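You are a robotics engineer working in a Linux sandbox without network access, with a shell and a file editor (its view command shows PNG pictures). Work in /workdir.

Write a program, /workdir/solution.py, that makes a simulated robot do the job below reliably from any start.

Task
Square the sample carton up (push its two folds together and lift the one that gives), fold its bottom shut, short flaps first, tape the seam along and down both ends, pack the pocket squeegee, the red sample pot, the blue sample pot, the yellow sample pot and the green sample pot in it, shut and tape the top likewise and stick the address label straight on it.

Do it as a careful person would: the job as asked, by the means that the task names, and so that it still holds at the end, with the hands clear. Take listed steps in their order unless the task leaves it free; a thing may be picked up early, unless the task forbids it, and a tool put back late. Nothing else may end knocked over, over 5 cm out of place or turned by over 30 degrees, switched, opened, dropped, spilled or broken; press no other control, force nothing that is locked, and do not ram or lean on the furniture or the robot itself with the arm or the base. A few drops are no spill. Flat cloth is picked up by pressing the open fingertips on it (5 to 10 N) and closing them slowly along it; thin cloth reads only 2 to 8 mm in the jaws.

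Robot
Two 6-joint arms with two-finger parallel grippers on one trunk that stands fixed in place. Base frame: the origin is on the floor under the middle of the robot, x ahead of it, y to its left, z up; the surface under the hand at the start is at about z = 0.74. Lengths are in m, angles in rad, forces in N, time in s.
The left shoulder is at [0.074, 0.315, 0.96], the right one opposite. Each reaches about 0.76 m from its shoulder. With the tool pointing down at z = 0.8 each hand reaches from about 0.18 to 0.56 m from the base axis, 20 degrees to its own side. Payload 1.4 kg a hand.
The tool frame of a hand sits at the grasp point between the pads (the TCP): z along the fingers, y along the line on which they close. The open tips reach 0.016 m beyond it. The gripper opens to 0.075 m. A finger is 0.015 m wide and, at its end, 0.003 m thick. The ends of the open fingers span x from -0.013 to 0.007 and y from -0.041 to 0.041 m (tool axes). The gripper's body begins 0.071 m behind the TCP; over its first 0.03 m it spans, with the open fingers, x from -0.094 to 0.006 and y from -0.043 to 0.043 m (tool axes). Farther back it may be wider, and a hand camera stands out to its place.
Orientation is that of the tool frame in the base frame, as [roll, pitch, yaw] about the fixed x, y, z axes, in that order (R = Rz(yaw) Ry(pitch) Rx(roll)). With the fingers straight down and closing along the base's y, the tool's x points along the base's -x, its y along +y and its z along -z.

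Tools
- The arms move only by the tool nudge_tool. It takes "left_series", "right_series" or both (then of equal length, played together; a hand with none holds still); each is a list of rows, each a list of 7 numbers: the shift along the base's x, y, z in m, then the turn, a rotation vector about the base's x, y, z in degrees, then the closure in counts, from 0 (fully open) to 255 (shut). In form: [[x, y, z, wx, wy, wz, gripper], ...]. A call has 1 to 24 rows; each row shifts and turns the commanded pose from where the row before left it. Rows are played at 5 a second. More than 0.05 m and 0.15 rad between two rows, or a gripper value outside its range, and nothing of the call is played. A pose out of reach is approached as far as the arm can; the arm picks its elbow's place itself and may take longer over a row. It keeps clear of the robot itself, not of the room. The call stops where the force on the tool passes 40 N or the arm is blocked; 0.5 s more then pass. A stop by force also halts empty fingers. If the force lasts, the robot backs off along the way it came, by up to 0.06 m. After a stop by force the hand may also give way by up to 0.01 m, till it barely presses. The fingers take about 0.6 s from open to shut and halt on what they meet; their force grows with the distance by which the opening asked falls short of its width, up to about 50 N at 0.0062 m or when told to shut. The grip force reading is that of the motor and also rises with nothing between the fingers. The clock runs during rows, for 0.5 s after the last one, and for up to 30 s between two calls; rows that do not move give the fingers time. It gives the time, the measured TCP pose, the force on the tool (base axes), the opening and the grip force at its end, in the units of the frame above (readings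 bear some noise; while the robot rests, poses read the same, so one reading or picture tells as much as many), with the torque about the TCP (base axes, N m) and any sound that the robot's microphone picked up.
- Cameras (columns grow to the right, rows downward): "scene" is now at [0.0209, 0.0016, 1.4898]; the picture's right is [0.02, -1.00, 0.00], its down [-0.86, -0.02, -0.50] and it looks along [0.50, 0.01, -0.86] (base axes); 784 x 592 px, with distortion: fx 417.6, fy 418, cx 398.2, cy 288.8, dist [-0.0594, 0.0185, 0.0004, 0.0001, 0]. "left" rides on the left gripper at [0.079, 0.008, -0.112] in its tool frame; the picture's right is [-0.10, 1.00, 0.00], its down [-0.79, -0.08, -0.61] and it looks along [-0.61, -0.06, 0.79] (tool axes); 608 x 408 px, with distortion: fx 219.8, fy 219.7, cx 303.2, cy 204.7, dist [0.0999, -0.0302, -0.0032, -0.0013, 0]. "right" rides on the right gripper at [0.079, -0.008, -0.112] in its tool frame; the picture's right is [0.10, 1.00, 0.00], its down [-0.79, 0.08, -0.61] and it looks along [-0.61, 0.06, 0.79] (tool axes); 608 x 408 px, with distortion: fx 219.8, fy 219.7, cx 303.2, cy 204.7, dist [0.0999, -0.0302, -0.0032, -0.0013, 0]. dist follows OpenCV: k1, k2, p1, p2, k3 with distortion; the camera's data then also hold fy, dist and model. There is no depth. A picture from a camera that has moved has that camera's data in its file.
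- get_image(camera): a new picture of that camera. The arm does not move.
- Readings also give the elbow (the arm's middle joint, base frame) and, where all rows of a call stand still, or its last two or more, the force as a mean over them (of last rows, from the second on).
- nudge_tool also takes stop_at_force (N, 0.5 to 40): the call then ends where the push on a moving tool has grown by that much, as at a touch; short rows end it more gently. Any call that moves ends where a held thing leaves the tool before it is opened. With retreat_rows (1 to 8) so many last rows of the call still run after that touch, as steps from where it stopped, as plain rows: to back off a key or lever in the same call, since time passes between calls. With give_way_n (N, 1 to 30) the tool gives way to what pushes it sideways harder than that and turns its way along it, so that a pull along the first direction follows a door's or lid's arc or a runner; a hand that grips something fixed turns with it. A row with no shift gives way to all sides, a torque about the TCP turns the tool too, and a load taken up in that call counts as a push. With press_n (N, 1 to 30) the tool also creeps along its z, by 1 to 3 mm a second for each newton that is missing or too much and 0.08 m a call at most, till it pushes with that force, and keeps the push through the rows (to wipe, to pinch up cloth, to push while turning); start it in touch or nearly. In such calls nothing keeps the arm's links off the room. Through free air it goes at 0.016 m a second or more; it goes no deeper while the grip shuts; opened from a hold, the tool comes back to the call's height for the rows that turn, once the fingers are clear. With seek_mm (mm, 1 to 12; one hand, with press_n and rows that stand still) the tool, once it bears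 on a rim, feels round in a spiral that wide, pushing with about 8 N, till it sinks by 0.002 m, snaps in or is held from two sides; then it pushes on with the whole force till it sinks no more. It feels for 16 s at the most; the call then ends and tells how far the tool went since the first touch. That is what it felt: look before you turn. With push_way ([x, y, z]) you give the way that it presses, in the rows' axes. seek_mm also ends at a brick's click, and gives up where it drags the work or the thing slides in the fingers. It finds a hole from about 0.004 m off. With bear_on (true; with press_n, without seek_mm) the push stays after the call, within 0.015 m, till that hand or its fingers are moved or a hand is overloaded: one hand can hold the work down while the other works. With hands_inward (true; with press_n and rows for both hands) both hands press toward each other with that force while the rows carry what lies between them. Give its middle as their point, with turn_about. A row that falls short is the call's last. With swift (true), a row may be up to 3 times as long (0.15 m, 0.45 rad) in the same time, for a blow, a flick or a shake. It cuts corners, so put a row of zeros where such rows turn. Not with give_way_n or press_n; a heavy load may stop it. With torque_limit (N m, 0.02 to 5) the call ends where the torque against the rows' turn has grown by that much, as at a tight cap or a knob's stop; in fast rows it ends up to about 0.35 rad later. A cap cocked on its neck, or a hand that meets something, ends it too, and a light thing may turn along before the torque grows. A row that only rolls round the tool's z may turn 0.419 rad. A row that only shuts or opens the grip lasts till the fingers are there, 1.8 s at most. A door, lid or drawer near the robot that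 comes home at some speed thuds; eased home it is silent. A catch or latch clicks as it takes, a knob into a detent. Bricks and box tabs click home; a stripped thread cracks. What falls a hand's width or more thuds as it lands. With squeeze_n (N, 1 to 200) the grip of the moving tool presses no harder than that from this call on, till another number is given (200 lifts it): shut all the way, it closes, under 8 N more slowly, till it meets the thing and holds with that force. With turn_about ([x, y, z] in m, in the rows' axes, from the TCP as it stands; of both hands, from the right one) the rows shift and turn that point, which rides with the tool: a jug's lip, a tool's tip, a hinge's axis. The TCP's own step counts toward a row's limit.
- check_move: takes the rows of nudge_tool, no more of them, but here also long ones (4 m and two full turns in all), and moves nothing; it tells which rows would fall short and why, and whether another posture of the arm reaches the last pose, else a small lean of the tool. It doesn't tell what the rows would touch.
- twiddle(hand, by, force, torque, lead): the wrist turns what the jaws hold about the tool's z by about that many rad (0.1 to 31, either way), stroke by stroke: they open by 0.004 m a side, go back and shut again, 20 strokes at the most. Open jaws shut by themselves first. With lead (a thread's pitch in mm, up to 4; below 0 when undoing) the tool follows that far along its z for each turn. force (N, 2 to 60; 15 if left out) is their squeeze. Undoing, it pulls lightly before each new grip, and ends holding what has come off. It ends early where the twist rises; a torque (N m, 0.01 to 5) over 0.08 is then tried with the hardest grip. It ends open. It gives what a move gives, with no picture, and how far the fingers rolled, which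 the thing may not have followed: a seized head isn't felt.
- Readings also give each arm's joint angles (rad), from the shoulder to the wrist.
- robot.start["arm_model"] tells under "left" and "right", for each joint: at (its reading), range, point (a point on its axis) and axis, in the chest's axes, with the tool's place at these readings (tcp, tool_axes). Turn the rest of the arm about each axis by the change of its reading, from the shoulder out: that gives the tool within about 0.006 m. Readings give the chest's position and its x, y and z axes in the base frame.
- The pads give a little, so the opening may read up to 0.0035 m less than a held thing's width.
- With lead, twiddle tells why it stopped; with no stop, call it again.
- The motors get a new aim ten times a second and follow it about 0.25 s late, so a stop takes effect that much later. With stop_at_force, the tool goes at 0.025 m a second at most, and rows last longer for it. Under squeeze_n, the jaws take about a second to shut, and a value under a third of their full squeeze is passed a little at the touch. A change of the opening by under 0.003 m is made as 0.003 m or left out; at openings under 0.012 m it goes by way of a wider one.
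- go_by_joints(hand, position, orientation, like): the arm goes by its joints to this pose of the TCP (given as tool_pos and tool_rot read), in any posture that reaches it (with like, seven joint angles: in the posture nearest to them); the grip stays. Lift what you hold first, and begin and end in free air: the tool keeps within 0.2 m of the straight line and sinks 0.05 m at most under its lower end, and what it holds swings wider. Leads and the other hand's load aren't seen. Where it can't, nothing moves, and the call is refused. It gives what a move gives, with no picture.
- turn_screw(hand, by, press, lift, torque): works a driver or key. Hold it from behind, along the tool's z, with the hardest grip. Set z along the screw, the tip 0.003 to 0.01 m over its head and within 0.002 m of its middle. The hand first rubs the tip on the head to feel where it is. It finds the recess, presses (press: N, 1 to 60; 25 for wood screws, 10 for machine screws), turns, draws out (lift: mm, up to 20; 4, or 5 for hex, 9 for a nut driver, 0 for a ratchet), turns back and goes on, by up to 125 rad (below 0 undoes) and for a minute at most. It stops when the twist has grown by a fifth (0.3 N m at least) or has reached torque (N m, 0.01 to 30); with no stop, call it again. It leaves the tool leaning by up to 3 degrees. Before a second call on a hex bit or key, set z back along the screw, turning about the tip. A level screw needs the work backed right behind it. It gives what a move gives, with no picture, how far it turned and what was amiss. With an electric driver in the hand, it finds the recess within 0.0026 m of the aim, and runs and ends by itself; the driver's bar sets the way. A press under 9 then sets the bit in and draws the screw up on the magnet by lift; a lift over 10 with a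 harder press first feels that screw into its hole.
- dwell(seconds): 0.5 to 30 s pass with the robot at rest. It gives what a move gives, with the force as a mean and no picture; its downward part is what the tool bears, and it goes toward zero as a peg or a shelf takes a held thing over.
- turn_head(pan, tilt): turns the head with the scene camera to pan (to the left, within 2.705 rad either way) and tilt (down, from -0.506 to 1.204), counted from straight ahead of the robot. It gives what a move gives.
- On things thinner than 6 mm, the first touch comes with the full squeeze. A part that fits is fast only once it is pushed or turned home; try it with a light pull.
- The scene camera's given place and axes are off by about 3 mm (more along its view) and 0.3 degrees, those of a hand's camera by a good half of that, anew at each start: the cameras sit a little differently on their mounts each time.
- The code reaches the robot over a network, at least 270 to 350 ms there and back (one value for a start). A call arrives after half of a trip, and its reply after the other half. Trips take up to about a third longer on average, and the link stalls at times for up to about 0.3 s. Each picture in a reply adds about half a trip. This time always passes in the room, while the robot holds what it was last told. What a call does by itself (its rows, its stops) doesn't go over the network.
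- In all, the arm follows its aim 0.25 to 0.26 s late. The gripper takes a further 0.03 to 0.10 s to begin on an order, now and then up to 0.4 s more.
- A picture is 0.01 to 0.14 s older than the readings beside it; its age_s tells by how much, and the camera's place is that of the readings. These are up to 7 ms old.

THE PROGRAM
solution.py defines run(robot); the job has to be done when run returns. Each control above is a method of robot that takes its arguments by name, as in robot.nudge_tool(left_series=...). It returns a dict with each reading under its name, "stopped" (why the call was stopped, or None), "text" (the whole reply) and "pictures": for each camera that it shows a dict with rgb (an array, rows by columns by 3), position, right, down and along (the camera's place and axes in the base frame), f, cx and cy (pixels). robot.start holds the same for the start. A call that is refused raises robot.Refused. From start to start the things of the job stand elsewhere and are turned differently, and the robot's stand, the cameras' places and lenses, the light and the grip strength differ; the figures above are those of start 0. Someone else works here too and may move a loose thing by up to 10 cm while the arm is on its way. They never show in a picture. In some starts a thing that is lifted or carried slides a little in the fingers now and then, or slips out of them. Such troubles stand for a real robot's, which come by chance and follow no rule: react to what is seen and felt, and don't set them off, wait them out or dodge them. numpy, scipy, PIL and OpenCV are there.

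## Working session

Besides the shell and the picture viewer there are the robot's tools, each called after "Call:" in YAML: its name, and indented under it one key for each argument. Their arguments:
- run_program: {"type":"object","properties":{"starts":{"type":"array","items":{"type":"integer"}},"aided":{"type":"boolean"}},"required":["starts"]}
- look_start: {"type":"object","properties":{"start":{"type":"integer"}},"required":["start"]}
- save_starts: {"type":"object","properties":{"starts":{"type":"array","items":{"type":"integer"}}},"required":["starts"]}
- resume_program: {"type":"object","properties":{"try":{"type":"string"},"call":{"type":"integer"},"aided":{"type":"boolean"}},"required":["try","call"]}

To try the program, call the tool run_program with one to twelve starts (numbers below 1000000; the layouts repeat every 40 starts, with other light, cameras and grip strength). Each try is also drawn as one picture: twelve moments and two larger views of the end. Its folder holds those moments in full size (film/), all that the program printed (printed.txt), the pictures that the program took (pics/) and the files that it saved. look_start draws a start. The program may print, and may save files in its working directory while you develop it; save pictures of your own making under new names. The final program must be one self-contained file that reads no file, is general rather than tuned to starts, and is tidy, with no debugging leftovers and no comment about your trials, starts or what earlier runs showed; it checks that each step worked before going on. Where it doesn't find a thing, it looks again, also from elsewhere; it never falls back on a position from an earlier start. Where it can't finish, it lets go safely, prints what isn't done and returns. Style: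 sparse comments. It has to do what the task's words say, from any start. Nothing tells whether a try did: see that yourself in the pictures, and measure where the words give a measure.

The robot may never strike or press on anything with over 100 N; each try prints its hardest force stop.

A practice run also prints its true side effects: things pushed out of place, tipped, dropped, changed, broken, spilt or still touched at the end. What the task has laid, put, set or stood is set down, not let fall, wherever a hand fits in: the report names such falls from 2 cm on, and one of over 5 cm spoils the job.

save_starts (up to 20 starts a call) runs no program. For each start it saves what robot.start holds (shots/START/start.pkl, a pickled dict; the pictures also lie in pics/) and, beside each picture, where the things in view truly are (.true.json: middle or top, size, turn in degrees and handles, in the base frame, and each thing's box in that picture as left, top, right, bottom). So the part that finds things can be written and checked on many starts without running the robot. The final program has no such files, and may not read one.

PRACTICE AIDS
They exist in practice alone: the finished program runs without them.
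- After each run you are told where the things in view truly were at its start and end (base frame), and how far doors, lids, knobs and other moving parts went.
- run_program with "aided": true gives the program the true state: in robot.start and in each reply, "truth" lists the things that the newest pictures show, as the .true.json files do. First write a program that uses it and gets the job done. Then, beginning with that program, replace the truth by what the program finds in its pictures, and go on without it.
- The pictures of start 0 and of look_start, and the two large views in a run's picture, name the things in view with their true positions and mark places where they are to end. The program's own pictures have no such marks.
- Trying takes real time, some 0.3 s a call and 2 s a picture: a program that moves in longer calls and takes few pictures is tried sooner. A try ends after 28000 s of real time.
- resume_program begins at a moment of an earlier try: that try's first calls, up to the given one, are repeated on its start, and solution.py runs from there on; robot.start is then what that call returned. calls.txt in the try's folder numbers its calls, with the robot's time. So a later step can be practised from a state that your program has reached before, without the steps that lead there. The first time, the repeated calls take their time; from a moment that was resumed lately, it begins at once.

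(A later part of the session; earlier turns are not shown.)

```bash
cd /workdir/dev; cat job.py
```

```text
SHAPES = {'tray': RIM, 'feeder': BERTH, 'gun': GUN, 'squeegee': SQUEEGEE, **dict.fromkeys(POTS, POT)}
TAPING = vec(0.43, -0.1, -53)
PANS = -0.1, 0.15, -0.35


class Bench:
    """Finds the things and gets the hands and the carton to where a step needs them."""

    def __init__(self, robot):
        self.body = Body(robot)
        self.room = Room(self.body)
        self.things = self.room.things
        self.pan = self.view = self.seen = self.gun_home = None
        self.in_hand = self.upright = self.label_turn = self.grip_for_label = None
        self.packed, self.backdrops, self.loose = [], {}, {}

    @property
    def carton(self):
        return self.things['carton'][1]

    @property
    def roll(self):
        return self.things['carton'][0].roll

    def expect(self, spot=None, roll=None, walls=None, short=None, long=None):
        x = self.carton.copy()
        for part, value in ((np.s_[:3], spot), (3, walls), ([5, 7], short), ([4, 6], long)):
            if value is not None:
                x[part] = value
        self.things['carton'] = Carton(self.roll if roll is None else roll), x

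    def rim(self, x):
        return axes_of(x, MIDDLE[self.roll] + 0.047)

    def top(self, x):
        return axes_of(x, MIDDLE[self.roll] + 0.053)

    def look(self, pan=PANS[0]):
        if self.pan != pan:
            self.body.call('turn_head', pan=pan, tilt=1.0)
            self.pan = pan
        self.view = self.body.look()
        return self.view

    def park(self, *hands):
        goals = {h: PARK[h] for h in hands or SIDE if np.linalg.norm(self.body.aim(h)[0] - PARK[h][0]) > 0.02}
        if goals:
            self.room.travel(**goals)

    def views(self, h):
        """Pictures of one side of the table, from the head and then from that side's hand."""
        self.park(h)
        for pan in (0.4, 0.1, 0.7):
            yield self.look(pan * SIDE[h])
        for turn in (0, -30, 30):
            R = rot(Z, turn * SIDE[h] + 15 * (h == 'left') - 15)
            self.room.travel(**{h: (vec(0.06, 0.3 * SIDE[h], 1.0) + 0.27 * R[:, 0], R @ rot(Y, -5) @ DOWN)})
            yield self.body.look(h)

    def spot(self, view, name):
        pots = [self.things[colour][1] for colour in POTS if colour in self.things]
        if name in POTS:
            return find_pot(view, name, self.on_carton)
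        if name == 'squeegee':
            return find_squeegee(view, pots, self.on_carton)
        if name == 'tray':
            return find_tray(view, self.things['squeegee'][1], pots) if 'squeegee' in self.things else None
        return {'feeder': find_label, 'gun': find_gun}[name](view)

    def on_carton(self, point):
        return bool((abs((point - self.carton[:2]) @ rot(Z, self.carton[2])[:2, :2]) < (HALF_L, HALF_W)).all())

    def search(self, h, *names, also=()):
        missing = [*names, *also]
        for view in self.views(h):
            for name in list(missing):
                x = self.spot(view, name)
                if x is not None:
                    self.things[name] = SHAPES[name], x
                    missing.remove(name)
            if not set(missing) & set(names):
                return
        raise Trouble('not found: ' + ', '.join(name for name in names if name in missing))

    def calibrate(self):
        """Learns how the arms and cameras truly stand. Gives a new picture, if the carton lay still meanwhile."""
        body = self.body
        swing(body, **PARK)
        views = [self.look(pan) for pan in (0.4, -0.55, -0.1)]
        view, (flat, share) = max(((view, find_flat(view)) for view in views[::-1]), key=lambda seen: min(seen[1][1], 0.8))
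        if share < 0.5:
            raise Trouble('the flat carton was not found')
        survey, good = Survey(body, view, flat), dict.fromkeys(SIDE, 0)
        for other in views:
            if other is not view:
                survey.add(other)
        for h in SIDE:
            for pose in survey_poses(body, h, flat, 6, 0):
                swing(body, **{h: pose})
                good[h] += survey.add(body.look(h))
            swing(body, **{h: PARK[h]})
        flat = survey.finish()
        self.things['carton'] = Carton(0), flat_carton(flat)
        view = self.look()
        return view if min(good.values()) > 2 and np.abs((find_flat(view)[0] - flat) * vec(1, 1, 0.15)).max() < 0.004 else None

    def take_stock(self):
        view = self.calibrate() or self.calibrate() or self.calibrate()
        if view is None:
            raise Trouble('the hands could not be checked against the carton')
        self.room.edge = find_table_edge(view)
        self.backdrops = {pan: backdrop(view if pan == PANS[0] else self.look(pan), self.carton) for pan in PANS}
        poster = next((ends for ends in map(find_poster, self.backdrops.values()) if ends is not None), None)
        if poster is not None:
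            self.room.add_poster(poster)
        self.search('left', *POTS, 'squeegee', 'tray')
        self.search('right', 'feeder', 'gun')
        self.gun_home = self.things['gun'][1]
        self.park()
        self.see_carton()

    def locate(self, pan=PANS[0], walls=0.0, short=0.0, long=0.0):
        """The carton in a new picture, with its angles free by so much, and how well it fits."""
        view, (shape, x) = self.look(pan), self.things['carton']
        if x[3] < 3 and not walls:
            flat, share = find_flat(view)
            return flat_carton(flat), share + 0.06
        view.backdrop = self.backdrops[pan]
        others, angles = self.room.solids(['carton']), vec(walls, long, short, long, short)

        def likely(guess):
            rough = fit(view, shape, guess, (0.12, 0.12, 35, walls, 0, 0, 0, 0), others, 7200)[0]
            return fit(view, shape, rough, (0.012, 0.012, 5, *angles), others)
        states = [x]
        if walls and not shape.roll:
            states += [np.r_[x[:3], angle, x[4:]] for angle in (10, 35, 60, 88) if abs(angle - x[3]) > 12]
        for flap in np.flatnonzero(angles[1:]) + 4:
            states += [np.where(np.arange(8) == flap, angle, y) for y in states for angle in (5, 50) if abs(angle - x[flap]) > 22]
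        fits = [fit(view, shape, x, (0.025, 0.025, 10, *angles), others, 2400 if any(angles) else 1200)] + [likely(y) for y in states]
        trust = [(1.03 if y is fits[0][0] else 1) * (1.08 if abs(y - x)[3:].max() < 22 else 1) for y, _ in fits]
        x, share = fits[np.argmax(np.multiply(trust, [explained(view, shape, y, others) for y, _ in fits]))]
        if walls and x[3] > 45 and not shape.roll:
            x = fit(view, MOUTH, x, (0, 0, 0, *angles), others, 200)[0]
        return x, share

    def see_carton(self, **free):
        sightings = []
        for pan in PANS:
            sightings.append((*self.locate(pan, **free), pan, self.view))
            if sightings[-1][1] > 0.6:
                break
        x, share, *seen = max(sightings, key=lambda sighting: sighting[1])
        if share < 0.48:
            raise Trouble('the carton is not as it should be')
        self.things['carton'], self.seen = (self.things['carton'][0], x), seen
        return x

    def in_place(self):
        pan, before = self.seen
        view = self.look(pan)
        view.backdrop = before.backdrop
        return still_there(before, view, *self.things['carton']) > 0.72

    def ways_up(self, station, height, skip=()):
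        return {h: way_up(self.room.judge(h, skip, self.body.opening(h), self.room.held[h]), pose, height) for h, pose in station.items()}

    def descend(self, ways):
        self.body.move(**{h: way[-2::-1] for h, way in ways.items()}, step=0.025)
        self.body.settle(*ways)

    def rise(self, height, *hands, skip=()):
        self.body.relax(*hands)
        self.body.move(**{h: way[1:] for h, way in self.ways_up({h: self.body.aim(h) for h in hands}, height, skip).items()}, step=0.03)

    def begin(self, station, height, need=None, usual=None, **openings):
        """Brings the hands down to their first station at the carton, which is first put where the step has room."""
        for _ in range(4):
            if need:
                self.arrange(need, usual)
            poses = station(self.carton)
            self.body.jaws(rows=1, **{h: openings.get(h, 0) for h in poses})
            ways = self.ways_up(poses, height)
            self.room.travel(**{h: way[-1] for h, way in ways.items()})
            if self.in_place():
                self.descend(ways)
                return self.carton
            self.park(*ways)
            self.see_carton()
        raise Trouble('the carton does not stay in its place')

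    def finish(self, height, **free):
        self.rise(height, *SIDE)
        self.park()
        return self.see_carton(**free)

    def standing_room(self, roll, x, pressed=True):
        gap = Blocks(self.room.blocks(['carton']) + FULL_TRAY.blocks(self.things['tray'][1])).clearance(outline(roll, x))
        return min(gap, 3 * gap - 0.012, 0.5 * (x[0] - self.room.edge - (0.095 if roll % 180 and pressed else 0.05)))

    def clamp_pitch(self, roll, *spots):
        """The room that both hands have on the carton at these spots, and their best pitches."""
        best = dict.fromkeys(SIDE, (-1.0, 0))
        for pitch in (30, 45, 15, 58, 0, -15, 70):
            for h in SIDE:
                if best[h][0] < 0.012:
                    best[h] = max(best[h], (self.room.spare([{h: clamp(x, MIDDLE[roll], pitch, 0, 0.018)[h]} for x in spots]), pitch))
        rooms, pitches = zip(*best.values())
        return min(rooms), pitches

    def arrange(self, need, usual, pressed=True):
        """Puts the carton where a step has the room that it needs, near its usual spot."""
        upright = self.carton[3] > 45

        def worth(spot, clamped=upright):
            x = np.r_[spot, self.carton[3:]]
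            room = min(self.standing_room(self.roll, x, pressed), 0.012)
            if room > -0.01:
                room = min(room, need(x), self.clamp_pitch(self.roll, x)[0] if clamped else 1.0)
            return room - 0.0007 * (((spot - usual) / vec(0.08, 0.08, 12)) ** 2).sum() - 0.1 * (room < -0.01)
        if worth(self.carton[:3], False) > 0.008:
            return
        best = best_spot(worth, usual)
        for slack in (0.004, 0.006, 0.009):
            near = (abs(self.carton[:3] - best) < (0.006, 0.006, 2.5)).all() or worth(self.carton[:3], False) > worth(best) - slack
            if near or upright and self.clamp_pitch(self.roll, self.carton)[0] < -0.008:
                return
            (self.carry if upright else self.slide)(best)

    def slide(self, spot):
        body = self.body
        x = self.begin(lambda x: dragging(x, 0, 0.015), 0.08)[:3]
        body.move(**dragging(x, 3.5), step=0.008)
        count = int(max(np.linalg.norm(spot[:2] - x[:2]) / 0.02, abs(spot[2] - x[2]) / 8)) + 1
        off = {h: (body.pose(h)[0] - body.aim(h)[0]) * vec(1, 1, 0) for h in SIDE}
        way = [dragging(x + (spot - x) * min(1.0, k / count), 3.5) for k in range(1, count + 4)]
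        body.follow([{h: shifted(station[h], off[h]) for h in SIDE} for station in way], limit=5, yielding=SIDE, step=0.012)
        body.let_up(*SIDE)
        self.expect(spot)
        self.finish(0.07)

    def take(self, pitch, need=None, usual=None):
        height = MIDDLE[self.roll]
        x = self.begin(lambda x: clamp(x, height, pitch(x), 0, 0.02), 0.08, need, usual)
        self.body.through([clamp(x, height, pitch(x)), clamp(x, height, pitch(x), self.clamp_force())], step=0.008, rest=2)
        return x, pitch(x)

    def clamp_force(self):
        return 10 if self.packed else 6

    def put(self, spot, roll, pitch):
        height = MIDDLE[roll]
        self.body.through([clamp(spot, height - 0.002, pitch, self.clamp_force()), clamp(spot, height, pitch), clamp(spot, height, pitch, 0, 0.022)], step=0.008)
        self.expect(spot, roll)
        self.finish(0.08)

    def carry(self, goal):
        """Carries the carton toward a spot, as far as the hands have room without a new hold."""
        x = self.carton[:3]
        enough = min(0.008, *(self.clamp_pitch(self.roll, y)[0] for y in (x, goal))) - 0.002
        spot = next((y for y in np.linspace(goal, x, 4)[:3] if self.clamp_pitch(self.roll, x, y)[0] > enough), (x + goal) / 2)
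        x, pitch = self.take(lambda x: self.clamp_pitch(self.roll, x, spot)[1])
        height, force, weight = MIDDLE[self.roll] + 0.018, self.clamp_force(), 0.6 * len(self.packed)
        self.body.through([clamp(y, height, pitch, force, weight=weight) for y in np.linspace(x[:3], spot, 5)], step=0.012, turn=0.05)
        self.put(spot, self.roll, pitch)

    def roll_over(self):
        """Turns the carton a quarter turn forward between both hands."""
        roll, below, ahead = self.roll, MIDDLE[self.roll], FORWARD[self.roll]

        def station(x, spot, first, share, force=0.0):
            a = np.radians(88 * share)
            height = below * np.cos(a) + ahead * np.sin(a) + np.interp(share, (0, 0.7, 1), (0.02, 0.016, 0.006))
            return clamp(x[:3] + min(1.0, 2 * share) * (spot - x[:3]), height, first - 88 * share, force)

        def first_pitch(x):
            return max((66, 58, 73), key=lambda p: min(0.01, self.room.spare([clamp(x, below, p, 0, 0.015)])))

        def worth(spot):
            load = held_by(clamp(x, below, first)['left'], outline(roll, x))
            room = min(self.room.spare([station(x, spot, first, share) for share in (0.25, 0.5, 0.75)], loads=(load, NOTHING)),
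                       self.room.spare([clamp(spot, ahead, first - 88, 0, 0.015)]), self.standing_room(roll + 90, np.r_[spot, x[3:]]),
                       self.clamp_pitch(roll + 90, spot)[0])
            return min(room, 0.012) - 0.0007 * (((spot - usual) / vec(0.05, 0.05, 8)) ** 2).sum()
        usual = vec(0.41, -0.06, -90)
        x, first = self.take(first_pitch, lambda x: self.room.spare([clamp(x, below, 66, 0, 0.015)]), usual)
        spot = best_spot(worth, usual)
        self.body.through([station(x, spot, first, share, 6) for share in np.linspace(0, 1, 13)], step=0.02, turn=0.08)
        if roll == 90:
            self.expect(short=0, long=0)
        self.put(spot, roll + 90, first - 88)

    def roll_to(self, roll):
        while self.roll < roll:
            self.roll_over()


def best_spot(worth, usual):
    best = vec(*usual)
    for enough, ys, turns in ((0.011, (-0.08, -0.03, 0.02, 0.07), (-14, 0, 14)), (0.003, (-0.12, 0.11, 0.15, 0.19), (-20, -7, 7, 20))):
        if worth(best) < enough:
            start = max((vec(x, y, turn) + usual for x in (-0.09, -0.045, 0, 0.045) for y in ys for turn in turns), key=worth)
            best = max(best, climb(worth, start, (0.025, 0.025, 8), 90, 0.011), key=worth)
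    return best


def flat_carton(x):
    return vec(*x[:2] + 0.075 * _rz(x[2])[:2, 0], np.degrees(x[2]), 2, 0, 0, 0, 0)


class Folder(Bench):
    """Squares the carton, folds its flaps and tapes them."""

    def scoop_slope(self, x):
        """The room for the right hand at the flat carton's fold, and its best slope."""
< truncated lines 317-386 >
...linspace(0, 1, 6))], step=0.01)
        self.expect_walls(88)
        return self.finish(0.06, walls=16)[3]

    def square_up(self):
        seconds, back, self.loose = 20, 90, {'walls': 16}
        for _ in range(10):
            angle = self.carton[3]
            if abs(angle - 90) < 1.6:
                return
            if angle < 5:
                self.expect(walls=2)
                self.open_tube()
            elif angle < 50:
                self.raise_walls()
            elif angle < 90:
                self.rock(137, seconds)
                seconds, back = 30, 90
            else:
                back -= 1.2 * (angle - 90)
                self.rock(back, 0.5)
        raise Trouble('the carton does not stay square')

    def fold_short(self):
        body, deepest, self.loose = self.body, {'left': 135, 'right': 118 if self.packed else 135}, {'short': 20}

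        def station(x, share, first=-25, pushing=1.0):
            angles = {h: first + share * (deepest[h] - first) for h in SIDE}
            return {h: on_short_flap(h, self.rim(x), a, pushing * np.interp(a, (-5, 0, 30, 140), (0, 0.08, 0.2, 0.42))) for h, a in angles.items()}
        for _ in range(3):
            first = self.carton[[5, 7]].min() - 25
            x = self.begin(lambda x: station(x, 0, first, 0), 0.06, lambda x: self.room.spare([station(x, share) for share in (0, 0.4, 1)]), (0.41, -0.06, -88))
            body.through([station(x, share, first) for share in np.linspace(0.07, 1, 14)], step=0.012)
            self.look()
            body.wait(30)
            body.through([station(x, share, 55, max(0.0, 1.6 * share - 0.6)) for share in np.linspace(1, 0, 8)], step=0.015)
            self.expect(short=85)
            if self.finish(0.06, short=20)[[5, 7]].min() > 55:
                return self.expect(short=88)
        raise Trouble('the short flaps do not stay down')

    def taping_room(self, x):
        top, r = self.top(x), ROLLER_RADIUS
        u, loads = top[1], (NOTHING, held_by((GRIP_AT, GRIP), GUN_BEADS))
        early = (WALL + 0.015, -0.055, 5), (WALL, 0.018, 8), (0.025, r, 15, -8 * Z)
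        late = (-WALL - 0.008, r + 0.002, 33), (-WALL - 0.006, -0.012, 45), (-WALL, -0.058, 47, 4 * u), (-WALL - 0.02, -0.05, 32)
        return min(self.room.spare([{'left': on_seam(top, 18), 'right': rolling(top, *w)} for w in early], (0.036, 0.024), loads),
                   self.room.spare([{'left': on_corner(top, 12), 'right': rolling(top, *w)} for w in late], (0, 0.024), loads))

    def folding_room(self, x):
        rim = self.rim(x)
        room = self.room.spare([{'left': on_far_flap(rim, -22), 'right': on_flap_root(rim, 16)}, {'left': on_far_flap(rim, 88, 0.6)},
                                {'left': holding_far_flap(rim, 88, 1.05), 'right': on_near_flap(rim, -22)}])
        return min(room, 0.009 + 0.25 * self.taping_room(x))

    def crease(self, h, first, station):
        """Leads one hand's long flap shut. A station is made from the angle, the moment and the other hand's counterpush."""
        for angle in (-8, 0, 6, 13, 21, 29, 37, 46, 55, 64, 73, 81, 88):
            if angle > first - 12:
                moment = np.interp(angle, (-5, 0, 10, 35, 90), (0, 0.2, 0.4, 0.48, 0.46))
                self.body.move(**station(angle, moment, 14 * moment * np.cos(np.radians(angle))), step=0.012)
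                self.body.correct(h, 5, False)

    def fold_far(self):
        """The right hand keeps the carton in place and its short flap down."""
        body = self.body

        def station(x):
            return {'left': on_far_flap(self.rim(x), x[6] - 22), 'right': on_flap_root(self.rim(x), height=0.02)}
        x = self.begin(station, 0.07, self.folding_room, TAPING)
        rim = self.rim(x)
        body.follow([{'right': on_flap_root(rim, down)} for down in (2, 9, 16)], limit=4, yielding=['right'], step=0.008)
        self.crease('left', x[6], lambda a, moment, push: {'left': on_far_flap(rim, a, moment), 'right': on_flap_root(rim, 16, push)})
        self.look()
        body.wait(8)
        body.relax('left')
        body.move(left=[on_far_flap(rim, a, max(0, a - 55) / 90) for a in (88, 78, 68, 58, 48, 30)], step=0.012)
        body.let_up('right')
        self.expect(long=(x[4], 48))

    def fold_near(self):
        """The left hand keeps the carton in place and the far flap down."""
        body = self.body
        x = self.begin(lambda x: {'left': holding_far_flap(self.rim(x), x[6] - 16), 'right': on_near_flap(self.rim(x), x[4] - 22)}, 0.05, self.folding_room, TAPING)
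        rim = self.rim(x)
        body.follow([{'left': holding_far_flap(rim, x[6] + share * (88 - x[6]), 0.52 * share)} for share in (0, 0.25, 0.5, 0.75, 1)], limit=4, step=0.012)
        body.follow([{'left': holding_far_flap(rim, 88, moment)} for moment in (0.8, 1.05)], limit=4, yielding=['left'], step=0.012)
        self.crease('right', x[4], lambda a, moment, push: {'left': holding_far_flap(rim, 88, 1.05, push), 'right': on_near_flap(rim, a, moment)})
        self.look()
        body.wait(30)
        body.relax(*SIDE)
        body.through([{'left': holding_far_flap(rim, a, max(0, a - 55) / 90), 'right': on_near_flap(rim, a, max(0, a - 55) / 90)} for a in (88, 78, 68, 58, 48, 36)], step=0.012)
        self.expect(long=52)

    def fold_long(self):
        self.loose = {'long': 16}
        for _ in range(5):
            (self.fold_far if self.carton[6] < 32 else self.fold_near)()
            if self.finish(0.06, long=16)[[4, 6]].min() > 40:
                return
        raise Trouble('the long flaps do not stay down')

    def close_look(self, h, name, least):
        """A thing's place, turn and height as the hand above it sees them."""
        view, (shape, x), others = self.body.look(h), self.things[name], self.room.solids([name])
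        fits = [fit(view, shape, (*x, 0), (span, span, 6 * (name not in POTS), 0.008), others, 2400) for span in (0.006, 0.013, 0.02)]
        return surest(fits, least * (0.83 if name == 'squeegee' else 1))

    def hover(self, h, name, grasp, opening):
        """Lowers an open hand round a thing after a close look at it."""
        least = 0.8
        for _ in range(4):
            shape, x = self.things[name]
            pose = grasp(x)
            self.body.jaws(**{h: opening}, rows=1)
            ways = self.ways_up({h: pose}, 0.085, [name])
            self.room.travel(**{h: ways[h][-1]})
            seen = self.close_look(h, name, least)
            if seen is not None:
                self.things[name] = shape, seen[:3]
                turn, o = rot(Z, seen[2] - x[2]), standing_at(x)[0] - (seen[3] - np.clip(seen[3], -0.004, 0.003)) * Z
                way = [(standing_at(seen)[0] + turn @ (p - o), turn @ R) for p, R in ways[h]]
                self.descend({h: way[1:]})
                self.descend({h: way[:2]})
                return way[0]
            self.search(h, name)
            if np.linalg.norm((self.things[name][1] - x)[:2]) < 0.008:
                least -= 0.3
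        raise Trouble(f'the {name} is not where it was seen')

    def lift_gun(self, grasp):
        body = self.body
        for _ in range(3):
            pose = self.hover('right', 'gun', grasp, 0.06)
            body.jaws(right=0, rows=5)
            if 0.017 < body.width('right') < 0.03:
                x = self.things.pop('gun')[1]
                o, G = standing_at(x)
                self.room.held['right'] = held_by(pose, carried(GUN_BEADS, o + GUN_HEIGHT * Z, G))
                body.load['right'] = 3.7, (o + G @ vec(0.015, 0, GUN_HEIGHT) - pose[0]) @ pose[1]
                return x
            body.jaws(right=0.06)
            self.rise(0.09, 'right')
            self.search('right', 'gun')
        raise Trouble('the tape gun could not be gripped')

    def lay_gun(self, x, pose):
        body = self.body
        body.move(right=shifted(pose, 0.012 * Z), step=0.02)
        body.settle('right')
        body.move(right=pose, step=0.008)
        body.load['right'], self.room.held['right'], self.things['gun'] = (0.0, np.zeros(3)), NOTHING, (GUN, x)
        body.move(right=pose)
        body.jaws(right=0.06)
        self.rise(0.09, 'right', skip=['gun'])

    @staticmethod
    def turned_gun(x, yaw):
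        return vec(*x[:2] + ((rot(Z, x[2]) - rot(Z, yaw)) @ HUB)[:2], yaw)

    def wrist_turn(self, x):
        """How far the gun must be turned for the hand to take it with the camera toward its nose."""
        return next((turn for turn in range(0, 60, 2) if self.body.margin('right', on_handle(self.turned_gun(x, x[2] + turn))) > 0.09), 0)

    def turn_gun(self, yaw):
        ends = self.things['gun'][1], self.turned_gun(self.things['gun'][1], yaw)
        grip = max((rot(Y, -pitch) @ DOWN for pitch in (5, 15, 25, 35)), key=lambda g: min(0.2, *(self.body.margin('right', on_handle(y, grip=g)) for y in ends)))
        x = self.lift_gun(lambda x: on_handle(x, grip=grip))
        way = [self.turned_gun(x, a) for a in np.linspace(x[2], yaw, 5)]
        self.body.move(right=[shifted(on_handle(y, grip=grip), 0.015 * Z) for y in way], step=0.015, turn=0.06)
        self.lay_gun(way[-1], on_handle(way[-1], grip=grip))

    def take_gun(self):
        x = self.things['gun'][1]
        if self.wrist_turn(x) > 8:
            self.turn_gun(x[2] + self.wrist_turn(x))
        self.lift_gun(lambda x: on_handle(x, self.wrist_turn(x)))
        self.room.held['right'] = held_by((GRIP_AT, GRIP), GUN_BEADS)
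        self.rise(0.12, 'right')

    def return_gun(self):
        x = self.turned_gun(self.gun_home, self.gun_home[2] + self.wrist_turn(self.gun_home))
        ways = self.ways_up({'right': shifted(on_handle(x), 0.012 * Z)}, 0.11)
        self.room.travel(right=ways['right'][-1])
        self.body.move(right=ways['right'][:0:-1], step=0.025)
        self.lay_gun(x, on_handle(x))

    def hold_seam(self):
        """Presses both long flaps shut with the left hand. Gives its pose for a push along the seam."""
        body = self.body
        top = self.top(self.begin(lambda x: {'left': on_seam(self.top(x), 0, 0.055)}, 0.04, left=0.07))
        body.follow([{'left': on_seam(top, force, z)} for force, z in ((1, 0.032), (4, 0.022), (8, 0.012), (14, 0.002))], limit=3, step=0.012)
        body.jaws(left=0.036)
        body.relax('left')
        body.move(left=on_seam(top, 18), step=0.012)
        p, R = body.pose('left')

        def brace(push):
            return pressing((p, R), push * top[1] - 18 * Z, p + R @ PAD_EDGE)
        body.move(left=brace(0), step=0.012)
        self.expect(long=90)
        return brace

    def glide(self, top, *way):
        """Takes the gun through the air, round an edge of the carton."""
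        self.body.relax('right')
        self.body.move(right=[rolling(top, *w) for w in way], step=0.01, turn=0.05)
        self.body.settle('right')

    def roll_tape(self, top, *way):
        """Rolls the gun on the carton. Gives how far the roller stands from its aim at the end."""
        for w in way:
            self.body.follow([{'right': rolling(top, *w)}], limit=6, yielding=['right'], step=0.008, turn=0.05)
            lag = roller_of(self.body.pose('right')) - roller_of(self.body.aim('right'))
            if abs(lag[2]) > 0.03 or self.body.width('right') < 0.012:
                raise Trouble('the tape gun lost its way on the carton')
        return lag

    def start_tape(self, top, brace):
        """Sticks the tape's end to the right wall and rolls it up. Gives the carton's top as the roller felt it."""
        body, u = self.body, top[1]
        self.room.travel(right=rolling(top, WALL + 0.02, 0.05, 5))
        for force, lean in ((6, 5), (8, -3), (9, 1)):
            self.glide(top, (WALL + 0.012, -0.056, lean))
            self.roll_tape(top, (WALL, -0.056, lean, -2 * u))
            body.heard = ''
            body.move(left=brace(0.7 * force), right=rolling(top, WALL, -0.056, lean, -force * u), step=0.008)
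            off = self.roll_tape(top, *[(WALL, z, lean, -force * u) for z in (-0.045, -0.033, -0.021, -0.011)]) @ u
            top = (top[0] + (off - np.clip(off, -0.005, 0.005)) * u, *top[1:])
            body.relax('right')
            body.move(left=brace(0), right=rolling(top, WALL + 0.003, -0.007, lean), step=0.01)
            if 'rip' in body.heard:
                return top
            self.glide(top, (WALL + 0.012, -0.011, 5))
        raise Trouble('the tape does not stick')

    def lay_tape(self, top):
        body, u, r = self.body, top[1], ROLLER_RADIUS

        def along(*places):
            return [(s, r, np.interp(s, (-0.1, -0.02, 0.025, 0.1), (32, 20, 15, 12)), -np.interp(s, (-0.1, -0.06), (6, 8)) * Z) for s in places]
        self.glide(top, (WALL + 0.002, 0.018, 8), (HALF_L - 0.01, 0.018, 12))
        self.roll_tape(top, (HALF_L - 0.011, r, 12, -3 * Z), *along(0.095, 0.078, 0.06, 0.042, 0.025))
        body.move(left=[(*body.aim('left'), 0.15 * body.goal['left'][2]), shifted(on_seam(top, 0, 0.025), -0.025 * u)], step=0.012)
        body.jaws(left=0, rows=1)
        body.move(left=[on_corner(top, 0, 0.03), on_corner(top, 0, 0.012)], step=0.02)
        body.settle('left')
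        body.follow([{'left': on_corner(top, force)} for force in (3, 8, 14)], limit=3, yielding=['left'], step=0.012)
        self.roll_tape(top, *along(0.02, 0, -0.02, -0.04, -0.06, -0.08, -0.095))
        self.glide(top, (-0.098, r + 0.002, 32), (-0.105, r + 0.008, 32), (-WALL - 0.008, r + 0.002, 33))
        self.glide(top, (-WALL - 0.008, -0.002, 38), (-WALL - 0.006, -0.012, 45))
        self.roll_tape(top, (-WALL, -0.012, 46, 2 * u), *[(-WALL, z, 47, 4 * u) for z in (-0.014, -0.024, -0.036, -0.048, -0.058)])
        body.heard = ''
        for lean in (42, 37, 32, 28, 24):
            if lean > 35 or 'snap' not in body.heard:
                self.roll_tape(top, (-WALL, -0.058, lean, 4 * u))
        body.relax('right')
        body.move(right=[rolling(top, *w) for w in ((-WALL - 0.002, -0.058, 32), (-WALL - 0.02, -0.05, 30), (-WALL - 0.02, 0, 22), (-WALL - 0.015, 0.06, 15))], step=0.012)
        body.move(right=rolling(top, 0.15, 0.07, 10))

    def is_taped(self):
        c, u, w = self.top(self.see_carton())
        end = c - (HALF_L + 0.002) * u
        return taped_share(self.seen[1], c - 0.09 * u, c + 0.09 * u, w) > 0.6 and taped_share(self.seen[1], end - 0.015 * Z, end - 0.04 * Z, w) > 0.2

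    def tape(self):
        self.loose = {'long': 16}
        for _ in range(2):
            self.arrange(self.taping_room, TAPING)
            self.take_gun()
            self.see_carton()
            brace = self.hold_seam()
            self.lay_tape(self.start_tape(self.top(self.see_carton()), brace))
            self.body.let_up('left')
            self.rise(0.07, 'left')
            self.return_gun()
            self.park()
            if self.is_taped():
                return self.expect(short=90)
        raise Trouble('the tape does not lie on the seam')
```

```bash
cd /workdir/dev; sed -n 314,390p job.py
```

```text
    def scoop_slope(self, x):
        """The room for the right hand at the flat carton's fold, and its best slope."""
        return max((min(most, self.room.spare([{'right': scooping(x, 0.268, 0, slope)}], (0, 0.075))), slope) for slope, most in ((36, 0.012), (45, 0.007)))

    def squaring_room(self, x):
        square = np.r_[tube(x, 0, 0, 0)[:2], x[2], 90, x[4:]]
        return min(self.scoop_slope(x)[0], self.room.spare([{'right': squeezing(x, 0.37)}], (0, 0.075)),
                   self.room.spare([{'left': backstop(x, 48, 0, 0.01), 'right': shearing(x, a, 5, 0.01)} for a in (15, 115)]),
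                   self.clamp_pitch(0, square)[0])

    def expect_walls(self, angle):
        self.expect((*tube(self.carton, 0.075 * np.cos(np.radians(angle)), 0, 0)[:2], self.carton[2]), walls=angle)

    def open_tube(self):
        """Lifts the right fold and pushes it toward the left one until the walls part."""
        body, spans = self.body, []

        def station(x, gap=0.008, along=0.27, height=0.018):
            return {'left': backstop(x, 30, height if gap else -0.003, gap), 'right': scooping(x, along, height, self.scoop_slope(x)[1])}
        x = self.begin(station, 0.08, self.squaring_room, (0.38, -0.12, -95), right=0.075)
        body.through([station(x, *under) for under in ((0.005, 0.266, -0.003), (0, 0.25, -0.003), (0, 0.236, 0.002), (0, 0.225, 0.03))], step=0.006)
        body.move(right=squeezing(x, 0.37), step=0.006)
        for force in (6, 11, 16, 20, 24, 27, 30):
            body.move(left=backstop(x, 30, force=force), right=squeezing(x, 0.363 - 0.0003 * force, force), step=0.006, rest=2)
            spans.append(np.linalg.norm(body.pose('right')[0] - body.pose('left')[0]))
            if spans[0] - spans[-1] > 0.008:
                break
        body.wait(3)
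        _, u, _ = axes_of(x)
        body.move(right=[shifted(body.pose('right'), d) for d in (0.03 * u - 0.02 * Z, 0.085 * u - 0.03 * Z, 0.1 * u)], step=0.012)
        body.move(left=backstop(x, 30, 0.005, 0.008), step=0.01)
        self.expect(walls=14)
        self.finish(0.08, walls=12)

    def raise_walls(self):
        """Pushes the right fold up and over toward the left one."""
        body = self.body
        x = self.begin(lambda x: {'left': backstop(x, 48, 0.018, 0.008), 'right': shearing(x, x[3], 0, 0.02)}, 0.08)
        body.move(left=[backstop(x, 48, 0.004, -0.002), backstop(x, 48, gap=-0.002)], right=shearing(x, x[3]), step=0.006)
        first = max(x[3] + 3, 35)
        body.move(right=[shearing(x, a, np.interp(a, (10, 35), (6, 4))) for a in (x[3], *np.linspace(x[3] + 3, first, 6))], step=0.008)
        body.follow([{'right': shearing(x, a, 4)} for a in (*np.arange(first + 8, 110, 9), 114, 114)], limit=9, step=0.01)
        body.wait(30)
        body.relax('right')
        body.move(right=[shearing(x, a, 2 * (a > 95)) for a in range(107, 56, -7)] + [shearing(x, 58, 0, 0.02)], step=0.012)
        body.move(left=backstop(x, 48, 0.005, 0.012), step=0.01)
        self.expect_walls(62)
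        self.finish(0.08, walls=16)

    def rock(self, angle, seconds):
        """Leads the upper wall over, so that the creases are bent to that angle for a while."""
        body, braced = self.body, self.carton[3] < 78

        def station(x):
            return {'right': on_tube(x, x[3], height=0.015), **({'left': backstop(x, 48, 0.018, 0.008)} if braced else {})}

        def lead(angles):
            body.follow([{'right': on_tube(x, a, np.interp(a, (90, 135), (12, 9)), 0.08 * (a - x[3]))} for a in angles], limit=6, yielding=['right'], step=0.01)
        x = self.begin(station, 0.05)
        if braced:
            body.move(left=[backstop(x, 48, 0.004, -0.002), backstop(x, 48, gap=-0.002)], step=0.006)
        body.move(right=[on_tube(x, x[3], force) for force in (0, 12)], step=0.008)
        if braced:
            lead(np.arange(x[3] + 5, 101, 6))
            body.move(left=[backstop(x, 48, 0.004, 0.02), backstop(x, 60, 0.06, 0.07)], step=0.015)
            self.park('left')
        first = 98 if braced else x[3]
        lead([*np.linspace(first, angle, int(abs(angle - first) / 7) + 2)[1:], angle])
        self.look()
        body.wait(seconds)
        body.relax('right')
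        body.move(right=[on_tube(x, a, 8 * (1 - share), 0.08 * (angle - x[3]) * (1 - share)) for a, share in zip(np.linspace(angle, 91, 6), np.linspace(0, 1, 6))], step=0.01)
        self.expect_walls(88)
        return self.finish(0.06, walls=16)[3]

    def square_up(self):
```

```bash
cd /workdir/dev; cat lg.sh; cat dbg.py; for s in 40 46 47; do echo == $s; wc -l ../runs/070_start$s/log.txt; tail -25 ../runs/070_start$s/log.txt | cut -c1-170; done
```

```text
#!/bin/bash
# lg.sh run_start first_step last_step : compact log
awk -v a=$2 -v b=${3:-$2} '/^== [0-9]/{s=$2+0} s>=a&&s<=b' /workdir/runs/$1/log.txt | sed 's/see_carton/see/; s/ real [0-9]*//; s/ b[wb]=9[0-9]//g; s/ [Flr]b=\(89\|90\|91\)//g; s/\[ */[/g; s/  */ /g; s/ nudge_tool//; s/ hand out of reach, approached as far as the arm can//' | cut -c1-${W:-150}


import pickle, time, os, sys, traceback
np.set_printoptions(precision=4, suppress=True, linewidth=200)
LOG = open('log.txt', 'w')
SEEN = .6
RESUME, STOP, T0 = None, 99, time.time()


def log(*a):
    print(*a, file=LOG, flush=True)


class Counted:
    def __init__(self, robot, n=0):
        self._r, self.n, self.start, self.Refused = robot, n, robot.start, robot.Refused
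        self.truth = {t['name']: t for t in robot.start.get('truth') or []}
        self.fresh = []

    def __getattr__(self, name):
        f = getattr(self._r, name)

        def g(**kw):
            r = f(**kw)
            self.n += 1
            if r.get('truth'):
                self.fresh = [t['name'] for t in r['truth']]
                self.truth.update({t['name']: t for t in r['truth']})
            if name != 'get_image':
                extra = [l[:150] for l in r['text'].split('\n') if not l.startswith(('time_s', 'left_', 'right_', 'chest', 'head pan', 'left joints', 'right joints', 'stops so far', 'heard: rip'))]
                if any(extra):
                    log(f'  #{self.n} {name}', extra)
                TRACE.write(f'#{self.n} {name} {sys._getframe(2).f_code.co_name} {callers()} {state(JOB.body, r)} {"RIP" * ("rip" in r["text"].split())}\n'); TRACE.flush()
            return r
        return g


TRACE = open('trace.txt', 'w')


def callers():
    f, out = sys._getframe(2), []
    while f:
        if isinstance(f.f_locals.get('self'), Bench) and not f.f_code.co_name.startswith(('_', '<')): out.append(f.f_code.co_name)
        f = f.f_back
    return '<'.join(out[:3])


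def state(b, r):
    b.last, s = r if 'left_tool_pos' in r else b.last, ''
    for h in SIDE:
        (p, R), (p0, R0) = b.pose(h), b.aim(h)
        if np.linalg.norm(p0 - PARK[h][0]) > .01:
            s += f' | {h[0]} {(p * 1000).round().astype(int)} lag {((p - p0) * 1000).round().astype(int)} {np.degrees(np.linalg.norm(logm(R @ R0.T))):.0f}d F {np.array(b.last[h + "_force"]).round().astype(int)} w{b.width(h) * 1000:.0f}'
    return f't={b.last["time_s"]:.0f}' + s


def _wrap(owner, name, after):
    f = owner[name] if isinstance(owner, dict) else getattr(owner, name)

    def _g(*a, **k):
        r = f(*a, **k)
        after(r, *a, **k)
        return r
    owner.__setitem__(name, _g) if isinstance(owner, dict) else setattr(owner, name, _g)


def _saved(v, b, camera='scene'):
    v.n = n = b.robot.n; b.robot.view = v
    v.truth = {k: b.robot.truth[k] for k in b.robot.fresh}
    os.makedirs('v', exist_ok=True)
    v.things = {k: (getattr(s, 'roll', None), x) for k, (s, x) in JOB.things.items()}
    pickle.dump(v.__dict__, open(f'v/{n:04d}_{camera}.pkl', 'wb'))


def truth_of(view):
    T = view.truth
    ang = ' '.join(''.join(w[0] for w in k[14:].split()).replace('f', 'F', 1 if 'front' in k else 0).rstrip('f') + f"={T[k]['now']:.0f}" for k in sorted(T) if 'now' in T[k] and abs(T[k]['now']) > 1.5)
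    P = {k[14:].split()[0]: vec(*T[k]['centre']) for k in T if k.endswith('wall')}
    if 'sample carton' in T: P['front'] = vec(*T['sample carton']['centre'])
    for a, b, turn in (('left', 'right', 0), ('front', 'back', None)):
        if a in P and b in P:
            return f'{((P[a] + P[b]) * 500).round().astype(int)} {heading(P[b] - P[a]):.1f} {ang}'
    return ang


def fx(x):
    return '[' + ' '.join(f'{v:.0f}' for v in np.multiply(x[:2], 1000)) + ' ' + ' '.join(f'{v:.1f}' if i < 2 else f'{v:.0f}' for i, v in enumerate(x[2:])) + ']'


SHARES = []
_wrap(Body, 'look', _saved)
_wrap(Bench, 'look', lambda v, job, *a: callers().split('<')[0] not in ('locate', 'views', 'calibrate', 'take_stock', 'in_place') and log(f'  #{v.n} look', truth_of(v)))
_wrap(globals(), 'fit', lambda r, *a, **k: SHARES.append(round(r[1], 2)))


def _located(r, job, pan=None, **free):
    view = job.body.robot.view
    if callers().startswith('in_place') and r[1] > SEEN and abs((r[0] - job.carton)[:2]).max() < .003: return
    log(f'  #{view.n} {callers().split("<")[0]} {fx(r[0])} {r[1]:.2f} {"" if r[1] > SEEN else "NOT FOUND"} | T {truth_of(view)}'); SHARES.clear()


TRUE_NAME = {'gun': 'red tape gun', 'feeder': 'address label', 'squeegee': 'pocket squeegee', 'tray': 'goods tray', **{c: c + ' sample pot' for c in POTS}}


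def off(job, name):
    t, x = job.body.robot.truth.get(TRUE_NAME[name]), job.things[name][1]
    return f'{name} {fx(x)}' + (f' err {fx((*(x[:2] - t["centre"][:2]), ((x[2] - t["yaw"] + 180) % 360 - 180) * (name not in POTS)))}' if t else '')


def _moved(r, b, left=None, right=None, **kw):
    for h, w in (('left', left), ('right', right)):
        if w is None: continue
        w = w if isinstance(w, list) else [w]
        ms = [b.cal[h].joints(*p[:2]) for p in w]
        k = int(np.argmin([m for _, m in ms])); q, m = ms[k]
        if m < 0.055:
            log(f'  !! #{b.robot.n} {callers()} {h} margin {m:.2f} at {k}/{len(w)} j{int(np.argmin(np.minimum(q - Q_MIN, Q_MAX - q))) + 1}')


def _arranged(r, job, need, usual, pressed=True):
    log(f'  arranged {fx(job.carton[:3])} need {need(job.carton) * 1000:.0f} stand {job.standing_room(job.roll, job.carton, pressed) * 1000:.0f} clamp {job.clamp_pitch(job.roll, job.carton)[0] * 1000:.0f}')


def _packed(r, job, name):
    o, C = standing_at(job.carton); T = job.body.robot.truth
    log(f'  put_in {r}', {k[0]: fx((*(C.T @ (vec(*T[TRUE_NAME[k]]['centre']) - o))[:2], T[TRUE_NAME[k]]['centre'][2] * 1000, T[TRUE_NAME[k]]['tilt'], (T[TRUE_NAME[k]]['yaw'] - job.carton[2]) * (k not in POTS))) for k in job.packed if TRUE_NAME[k] in T})


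def _released(way, job, x, pose):
    room = job.room.judge('left', ['carton'], 0.061, job.room.held['left'], WELL.blocks(x[:3]))
    log(f'  way room {[round(room(p) * 1000) for p in way]}')


_wrap(Bench, 'locate', _located)
_wrap(globals(), 'taped_share', lambda r, *a: log('  taped', r))
_wrap(globals(), 'paper_share', lambda r, *a: log(f'  paper {r:.2f}'))
_wrap(Bench, 'search', lambda r, job, h, *names, **k: log('  search', '; '.join(off(job, n) for n in names)))
_wrap(Bench, 'arrange', _arranged)
_wrap(Folder, 'hover', lambda r, job, h, name, *a: log(f'  #{job.body.robot.n} hover', off(job, name), SHARES[-1:]))
_wrap(Job, 'plan_grip', lambda r, job, name, *a: log(f'  grip {name} {r[0].round()} room {r[1] * 1000:.0f}'))
_wrap(Job, 'lower_in', lambda r, job, n: r or log(f'  #{job.body.robot.n} lower_in failed'))
_wrap(globals(), 'still_there', lambda r, *a: r < .88 and log(f'  #{JOB.body.robot.n} still_there {r:.2f}'))
_wrap(Job, 'put_in', _packed)
_wrap(Body, 'move', _moved)
_let_go = Job.let_go
Job.let_go = lambda job, final: (log(f'  ** #{job.body.robot.n} TROUBLE', sys.exc_info()[1], '<'.join(f.name for f in traceback.extract_tb(sys.exc_info()[2])[::-1] if f.name[0] not in '_<')), _let_go(job, final))
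_wrap(Room, 'route', lambda r, room, h, goal: r[1] < -0.004 and log(f'  !! route {h} {callers()} {r[1] * 1000:.0f}'))


def keep(job, i):
    b = job.body
    d = {k: v for k, v in b.__dict__.items() if k not in ('robot', 'cal', 'last')}
    more = {k: v for k, v in job.__dict__.items() if k not in ('body', 'room', 'things', 'view', 'seen')}
    more['backdrops'] = {p: {**v.__dict__, 'slopes': {}} for p, v in job.backdrops.items()}
    things = {k: (getattr(s, 'roll', None), x) for k, (s, x) in job.things.items()}
    room = {k: v for k, v in job.room.__dict__.items() if k not in ('body', 'things', 'known', 'trunk')}
    pickle.dump((d, {h: c.x for h, c in b.cal.items()}, b.robot.n, b.robot.truth, more, things, room), open(f'state_{i}.pkl', 'wb'))


def run(robot):
    global JOB
    JOB = job = Job(Counted(robot))
    b, first = job.body, 0
    if RESUME:
        first = RESUME[1]
        d, cal, b.robot.n, b.robot.truth, more, things, room = pickle.load(open(f'/workdir/runs/{RESUME[0]}/state_{first}.pkl', 'rb'))
        b.__dict__.update(d); job.__dict__.update(more); room['fixed'][:2] = job.room.fixed; job.room.__dict__.update(room)
        b.cal = {h: Calibration(h, x) for h, x in cal.items()}
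        for p in PANS:
            v = View.__new__(View); v.__dict__.update(more['backdrops'][p] if 'backdrops' in more else pickle.load(open('/workdir/runs/048_start16/v/0036_scene.pkl', 'rb')))
            if 'backdrops' not in more: v.backdrop = None; backdrop(v, v.things['carton'][1])
            job.backdrops[p] = v
        job.things.update({k: (SHAPES[k] if r is None else Carton(r), x) for k, (r, x) in things.items()})
        job.packed = list(job.packed); job.see_carton()
    for i, (text, step) in list(enumerate(job.steps()))[first:STOP]:
        keep(job, i)
        log(f'== {i} {text} call {b.robot.n} t={b.last["time_s"]:.0f} real {time.time() - T0:.0f}')
        try:
            job.attempt(step)
            if i == 0: log('  edge', round(job.room.edge, 3), 'poster', [p[0].round(3) for p in job.room.fixed[2:]])
        except Exception:
            log(traceback.format_exc()[-900:])
            return
    keep(job, i + 1)
    log(f'== end call {b.robot.n} t={b.last["time_s"]:.0f} real {time.time() - T0:.0f}')
== 40
30 ../runs/070_start40/log.txt
  #56 nudge_tool ["right hand out of reach, approached as far as the arm can: row 4 (row 4: the arm would meet the robot's body; short by 0.007 m and 0.14 rad)"]
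  ** #56 TROUBLE a pose is out of reach play<move<swing<calibrate<take_stock<attempt
  #86 nudge_tool ["right hand out of reach, approached as far as the arm can: row 4 (row 4: the arm would meet the robot's body; short by 0.006 m and 0.14 rad)"]
  ** #86 TROUBLE a pose is out of reach play<move<swing<calibrate<take_stock<attempt
  #116 nudge_tool ["right hand out of reach, approached as far as the arm can: row 4 (row 4: the arm would meet the robot's body; short by 0.006 m and 0.14 rad)"]
  ** #116 TROUBLE a pose is out of reach play<move<swing<calibrate<take_stock<attempt
f.calibrate() or self.calibrate()
           ~~~~~~~~~~~~~~^^
  File "solution.py", line 1478, in calibrate
    swing(body, **{h: pose})
    ~~~~~^^^^^^^^^^^^^^^^^^^
  File "solution.py", line 636, in swing
    body.move(**{h: [body.cal[h].true(*chain(h, q0 + (q1 - q0) * (k + 1) / n)[:2]) for k in range(n)]
    ~~~~~~~~~^^^^^^^^^^^^^^^^^^^^^^^^^^^^^^^^^^^^^^^^^^^^^^^^^^^^^^^^^^^^^^^^^^^^^^^^^^^^^^^^^^^^^^^^
                 for h, (q0, q1) in ways.items()}, step=0.049, turn=0.148)
                 ^^^^^^^^^^^^^^^^^^^^^^^^^^^^^^^^^^^^^^^^^^^^^^^^^^^^^^^^^
  File "solution.py", line 2432, in _g
    r = f(*a, **k)
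  File "solution.py", line 298, in move
    self.play(stations, **options)
    ~~~~~~~~~^^^^^^^^^^^^^^^^^^^^^
  File "solution.py", line 335, in play
    raise Halted('an arm was stopped' if reply['stopped'] else 'a pose is out of reach')
<run_path>.Halted: a pose is out of reach

== 46
74 ../runs/070_start46/log.txt
  ** #294 TROUBLE an arm was stopped play<move<descend<begin<open_tube<square_up<attempt
  !! #295 let_go<attempt right margin -0.01 at 0/1 j4
  !! #296 rise<let_go<attempt right margin 0.00 at 0/3 j4
 "solution.py", line 2348, in attempt
    return step()
  File "solution.py", line 1775, in square_up
    self.open_tube()
    ~~~~~~~~~~~~~~^^
  File "solution.py", line 1711, in open_tube
    x = self.begin(station, 0.08, self.squaring_room, (0.38, -0.12, -95), right=0.075)
  File "solution.py", line 1564, in begin
    self.descend(ways)
    ~~~~~~~~~~~~^^^^^^
  File "solution.py", line 1547, in descend
    self.body.move(**{h: way[-2::-1] for h, way in ways.items()}, step=0.025)
    ~~~~~~~~~~~~~~^^^^^^^^^^^^^^^^^^^^^^^^^^^^^^^^^^^^^^^^^^^^^^^^^^^^^^^^^^^
  File "solution.py", line 2432, in _g
    r = f(*a, **k)
  File "solution.py", line 298, in move
    self.play(stations, **options)
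    ~~~~~~~~~^^^^^^^^^^^^^^^^^^^^^
  File "solution.py", line 335, in play
    raise Halted('an arm was stopped' if reply['stopped'] else 'a pose is out of reach')
<run_path>.Halted: an arm was stopped

== 47
91 ../runs/070_start47/log.txt
  !! #463 open_tube<square_up<attempt right margin 0.02 at 0/1 j4
  #467 nudge_tool ['the right forearm leant on something, up to 11 N', 'stopped in row 6 (right hand): the arm was blocked; the commanded pose is now the measured one']
  ** #467 TROUBLE an arm was stopped play<move<open_tube<square_up<attempt
  !! #469 rise<let_go<attempt right margin -0.04 at 1/3 j4
ack (most recent call last):
  File "solution.py", line 2550, in run
    job.attempt(step)
    ~~~~~~~~~~~^^^^^^
  File "solution.py", line 2348, in attempt
    return step()
  File "solution.py", line 1775, in square_up
    self.open_tube()
    ~~~~~~~~~~~~~~^^
  File "solution.py", line 1721, in open_tube
    body.move(right=[shifted(body.pose('right'), d) for d in (0.03 * u - 0.02 * Z, 0.085 * u - 0.03 * Z, 0.1 * u)], step=0.012)
    ~~~~~~~~~^^^^^^^^^^^^^^^^^^^^^^^^^^^^^^^^^^^^^^^^^^^^^^^^^^^^^^^^^^^^^^^^^^^^^^^^^^^^^^^^^^^^^^^^^^^^^^^^^^^^^^^^^^^^^^^^^^
  File "solution.py", line 2432, in _g
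    r = f(*a, **k)
  File "solution.py", line 298, in move
    self.play(stations, **options)
    ~~~~~~~~~^^^^^^^^^^^^^^^^^^^^^
  File "solution.py", line 335, in play
    raise Halted('an arm was stopped' if reply['stopped'] else 'a pose is out of reach')
<run_path>.Halted: an arm was stopped
```

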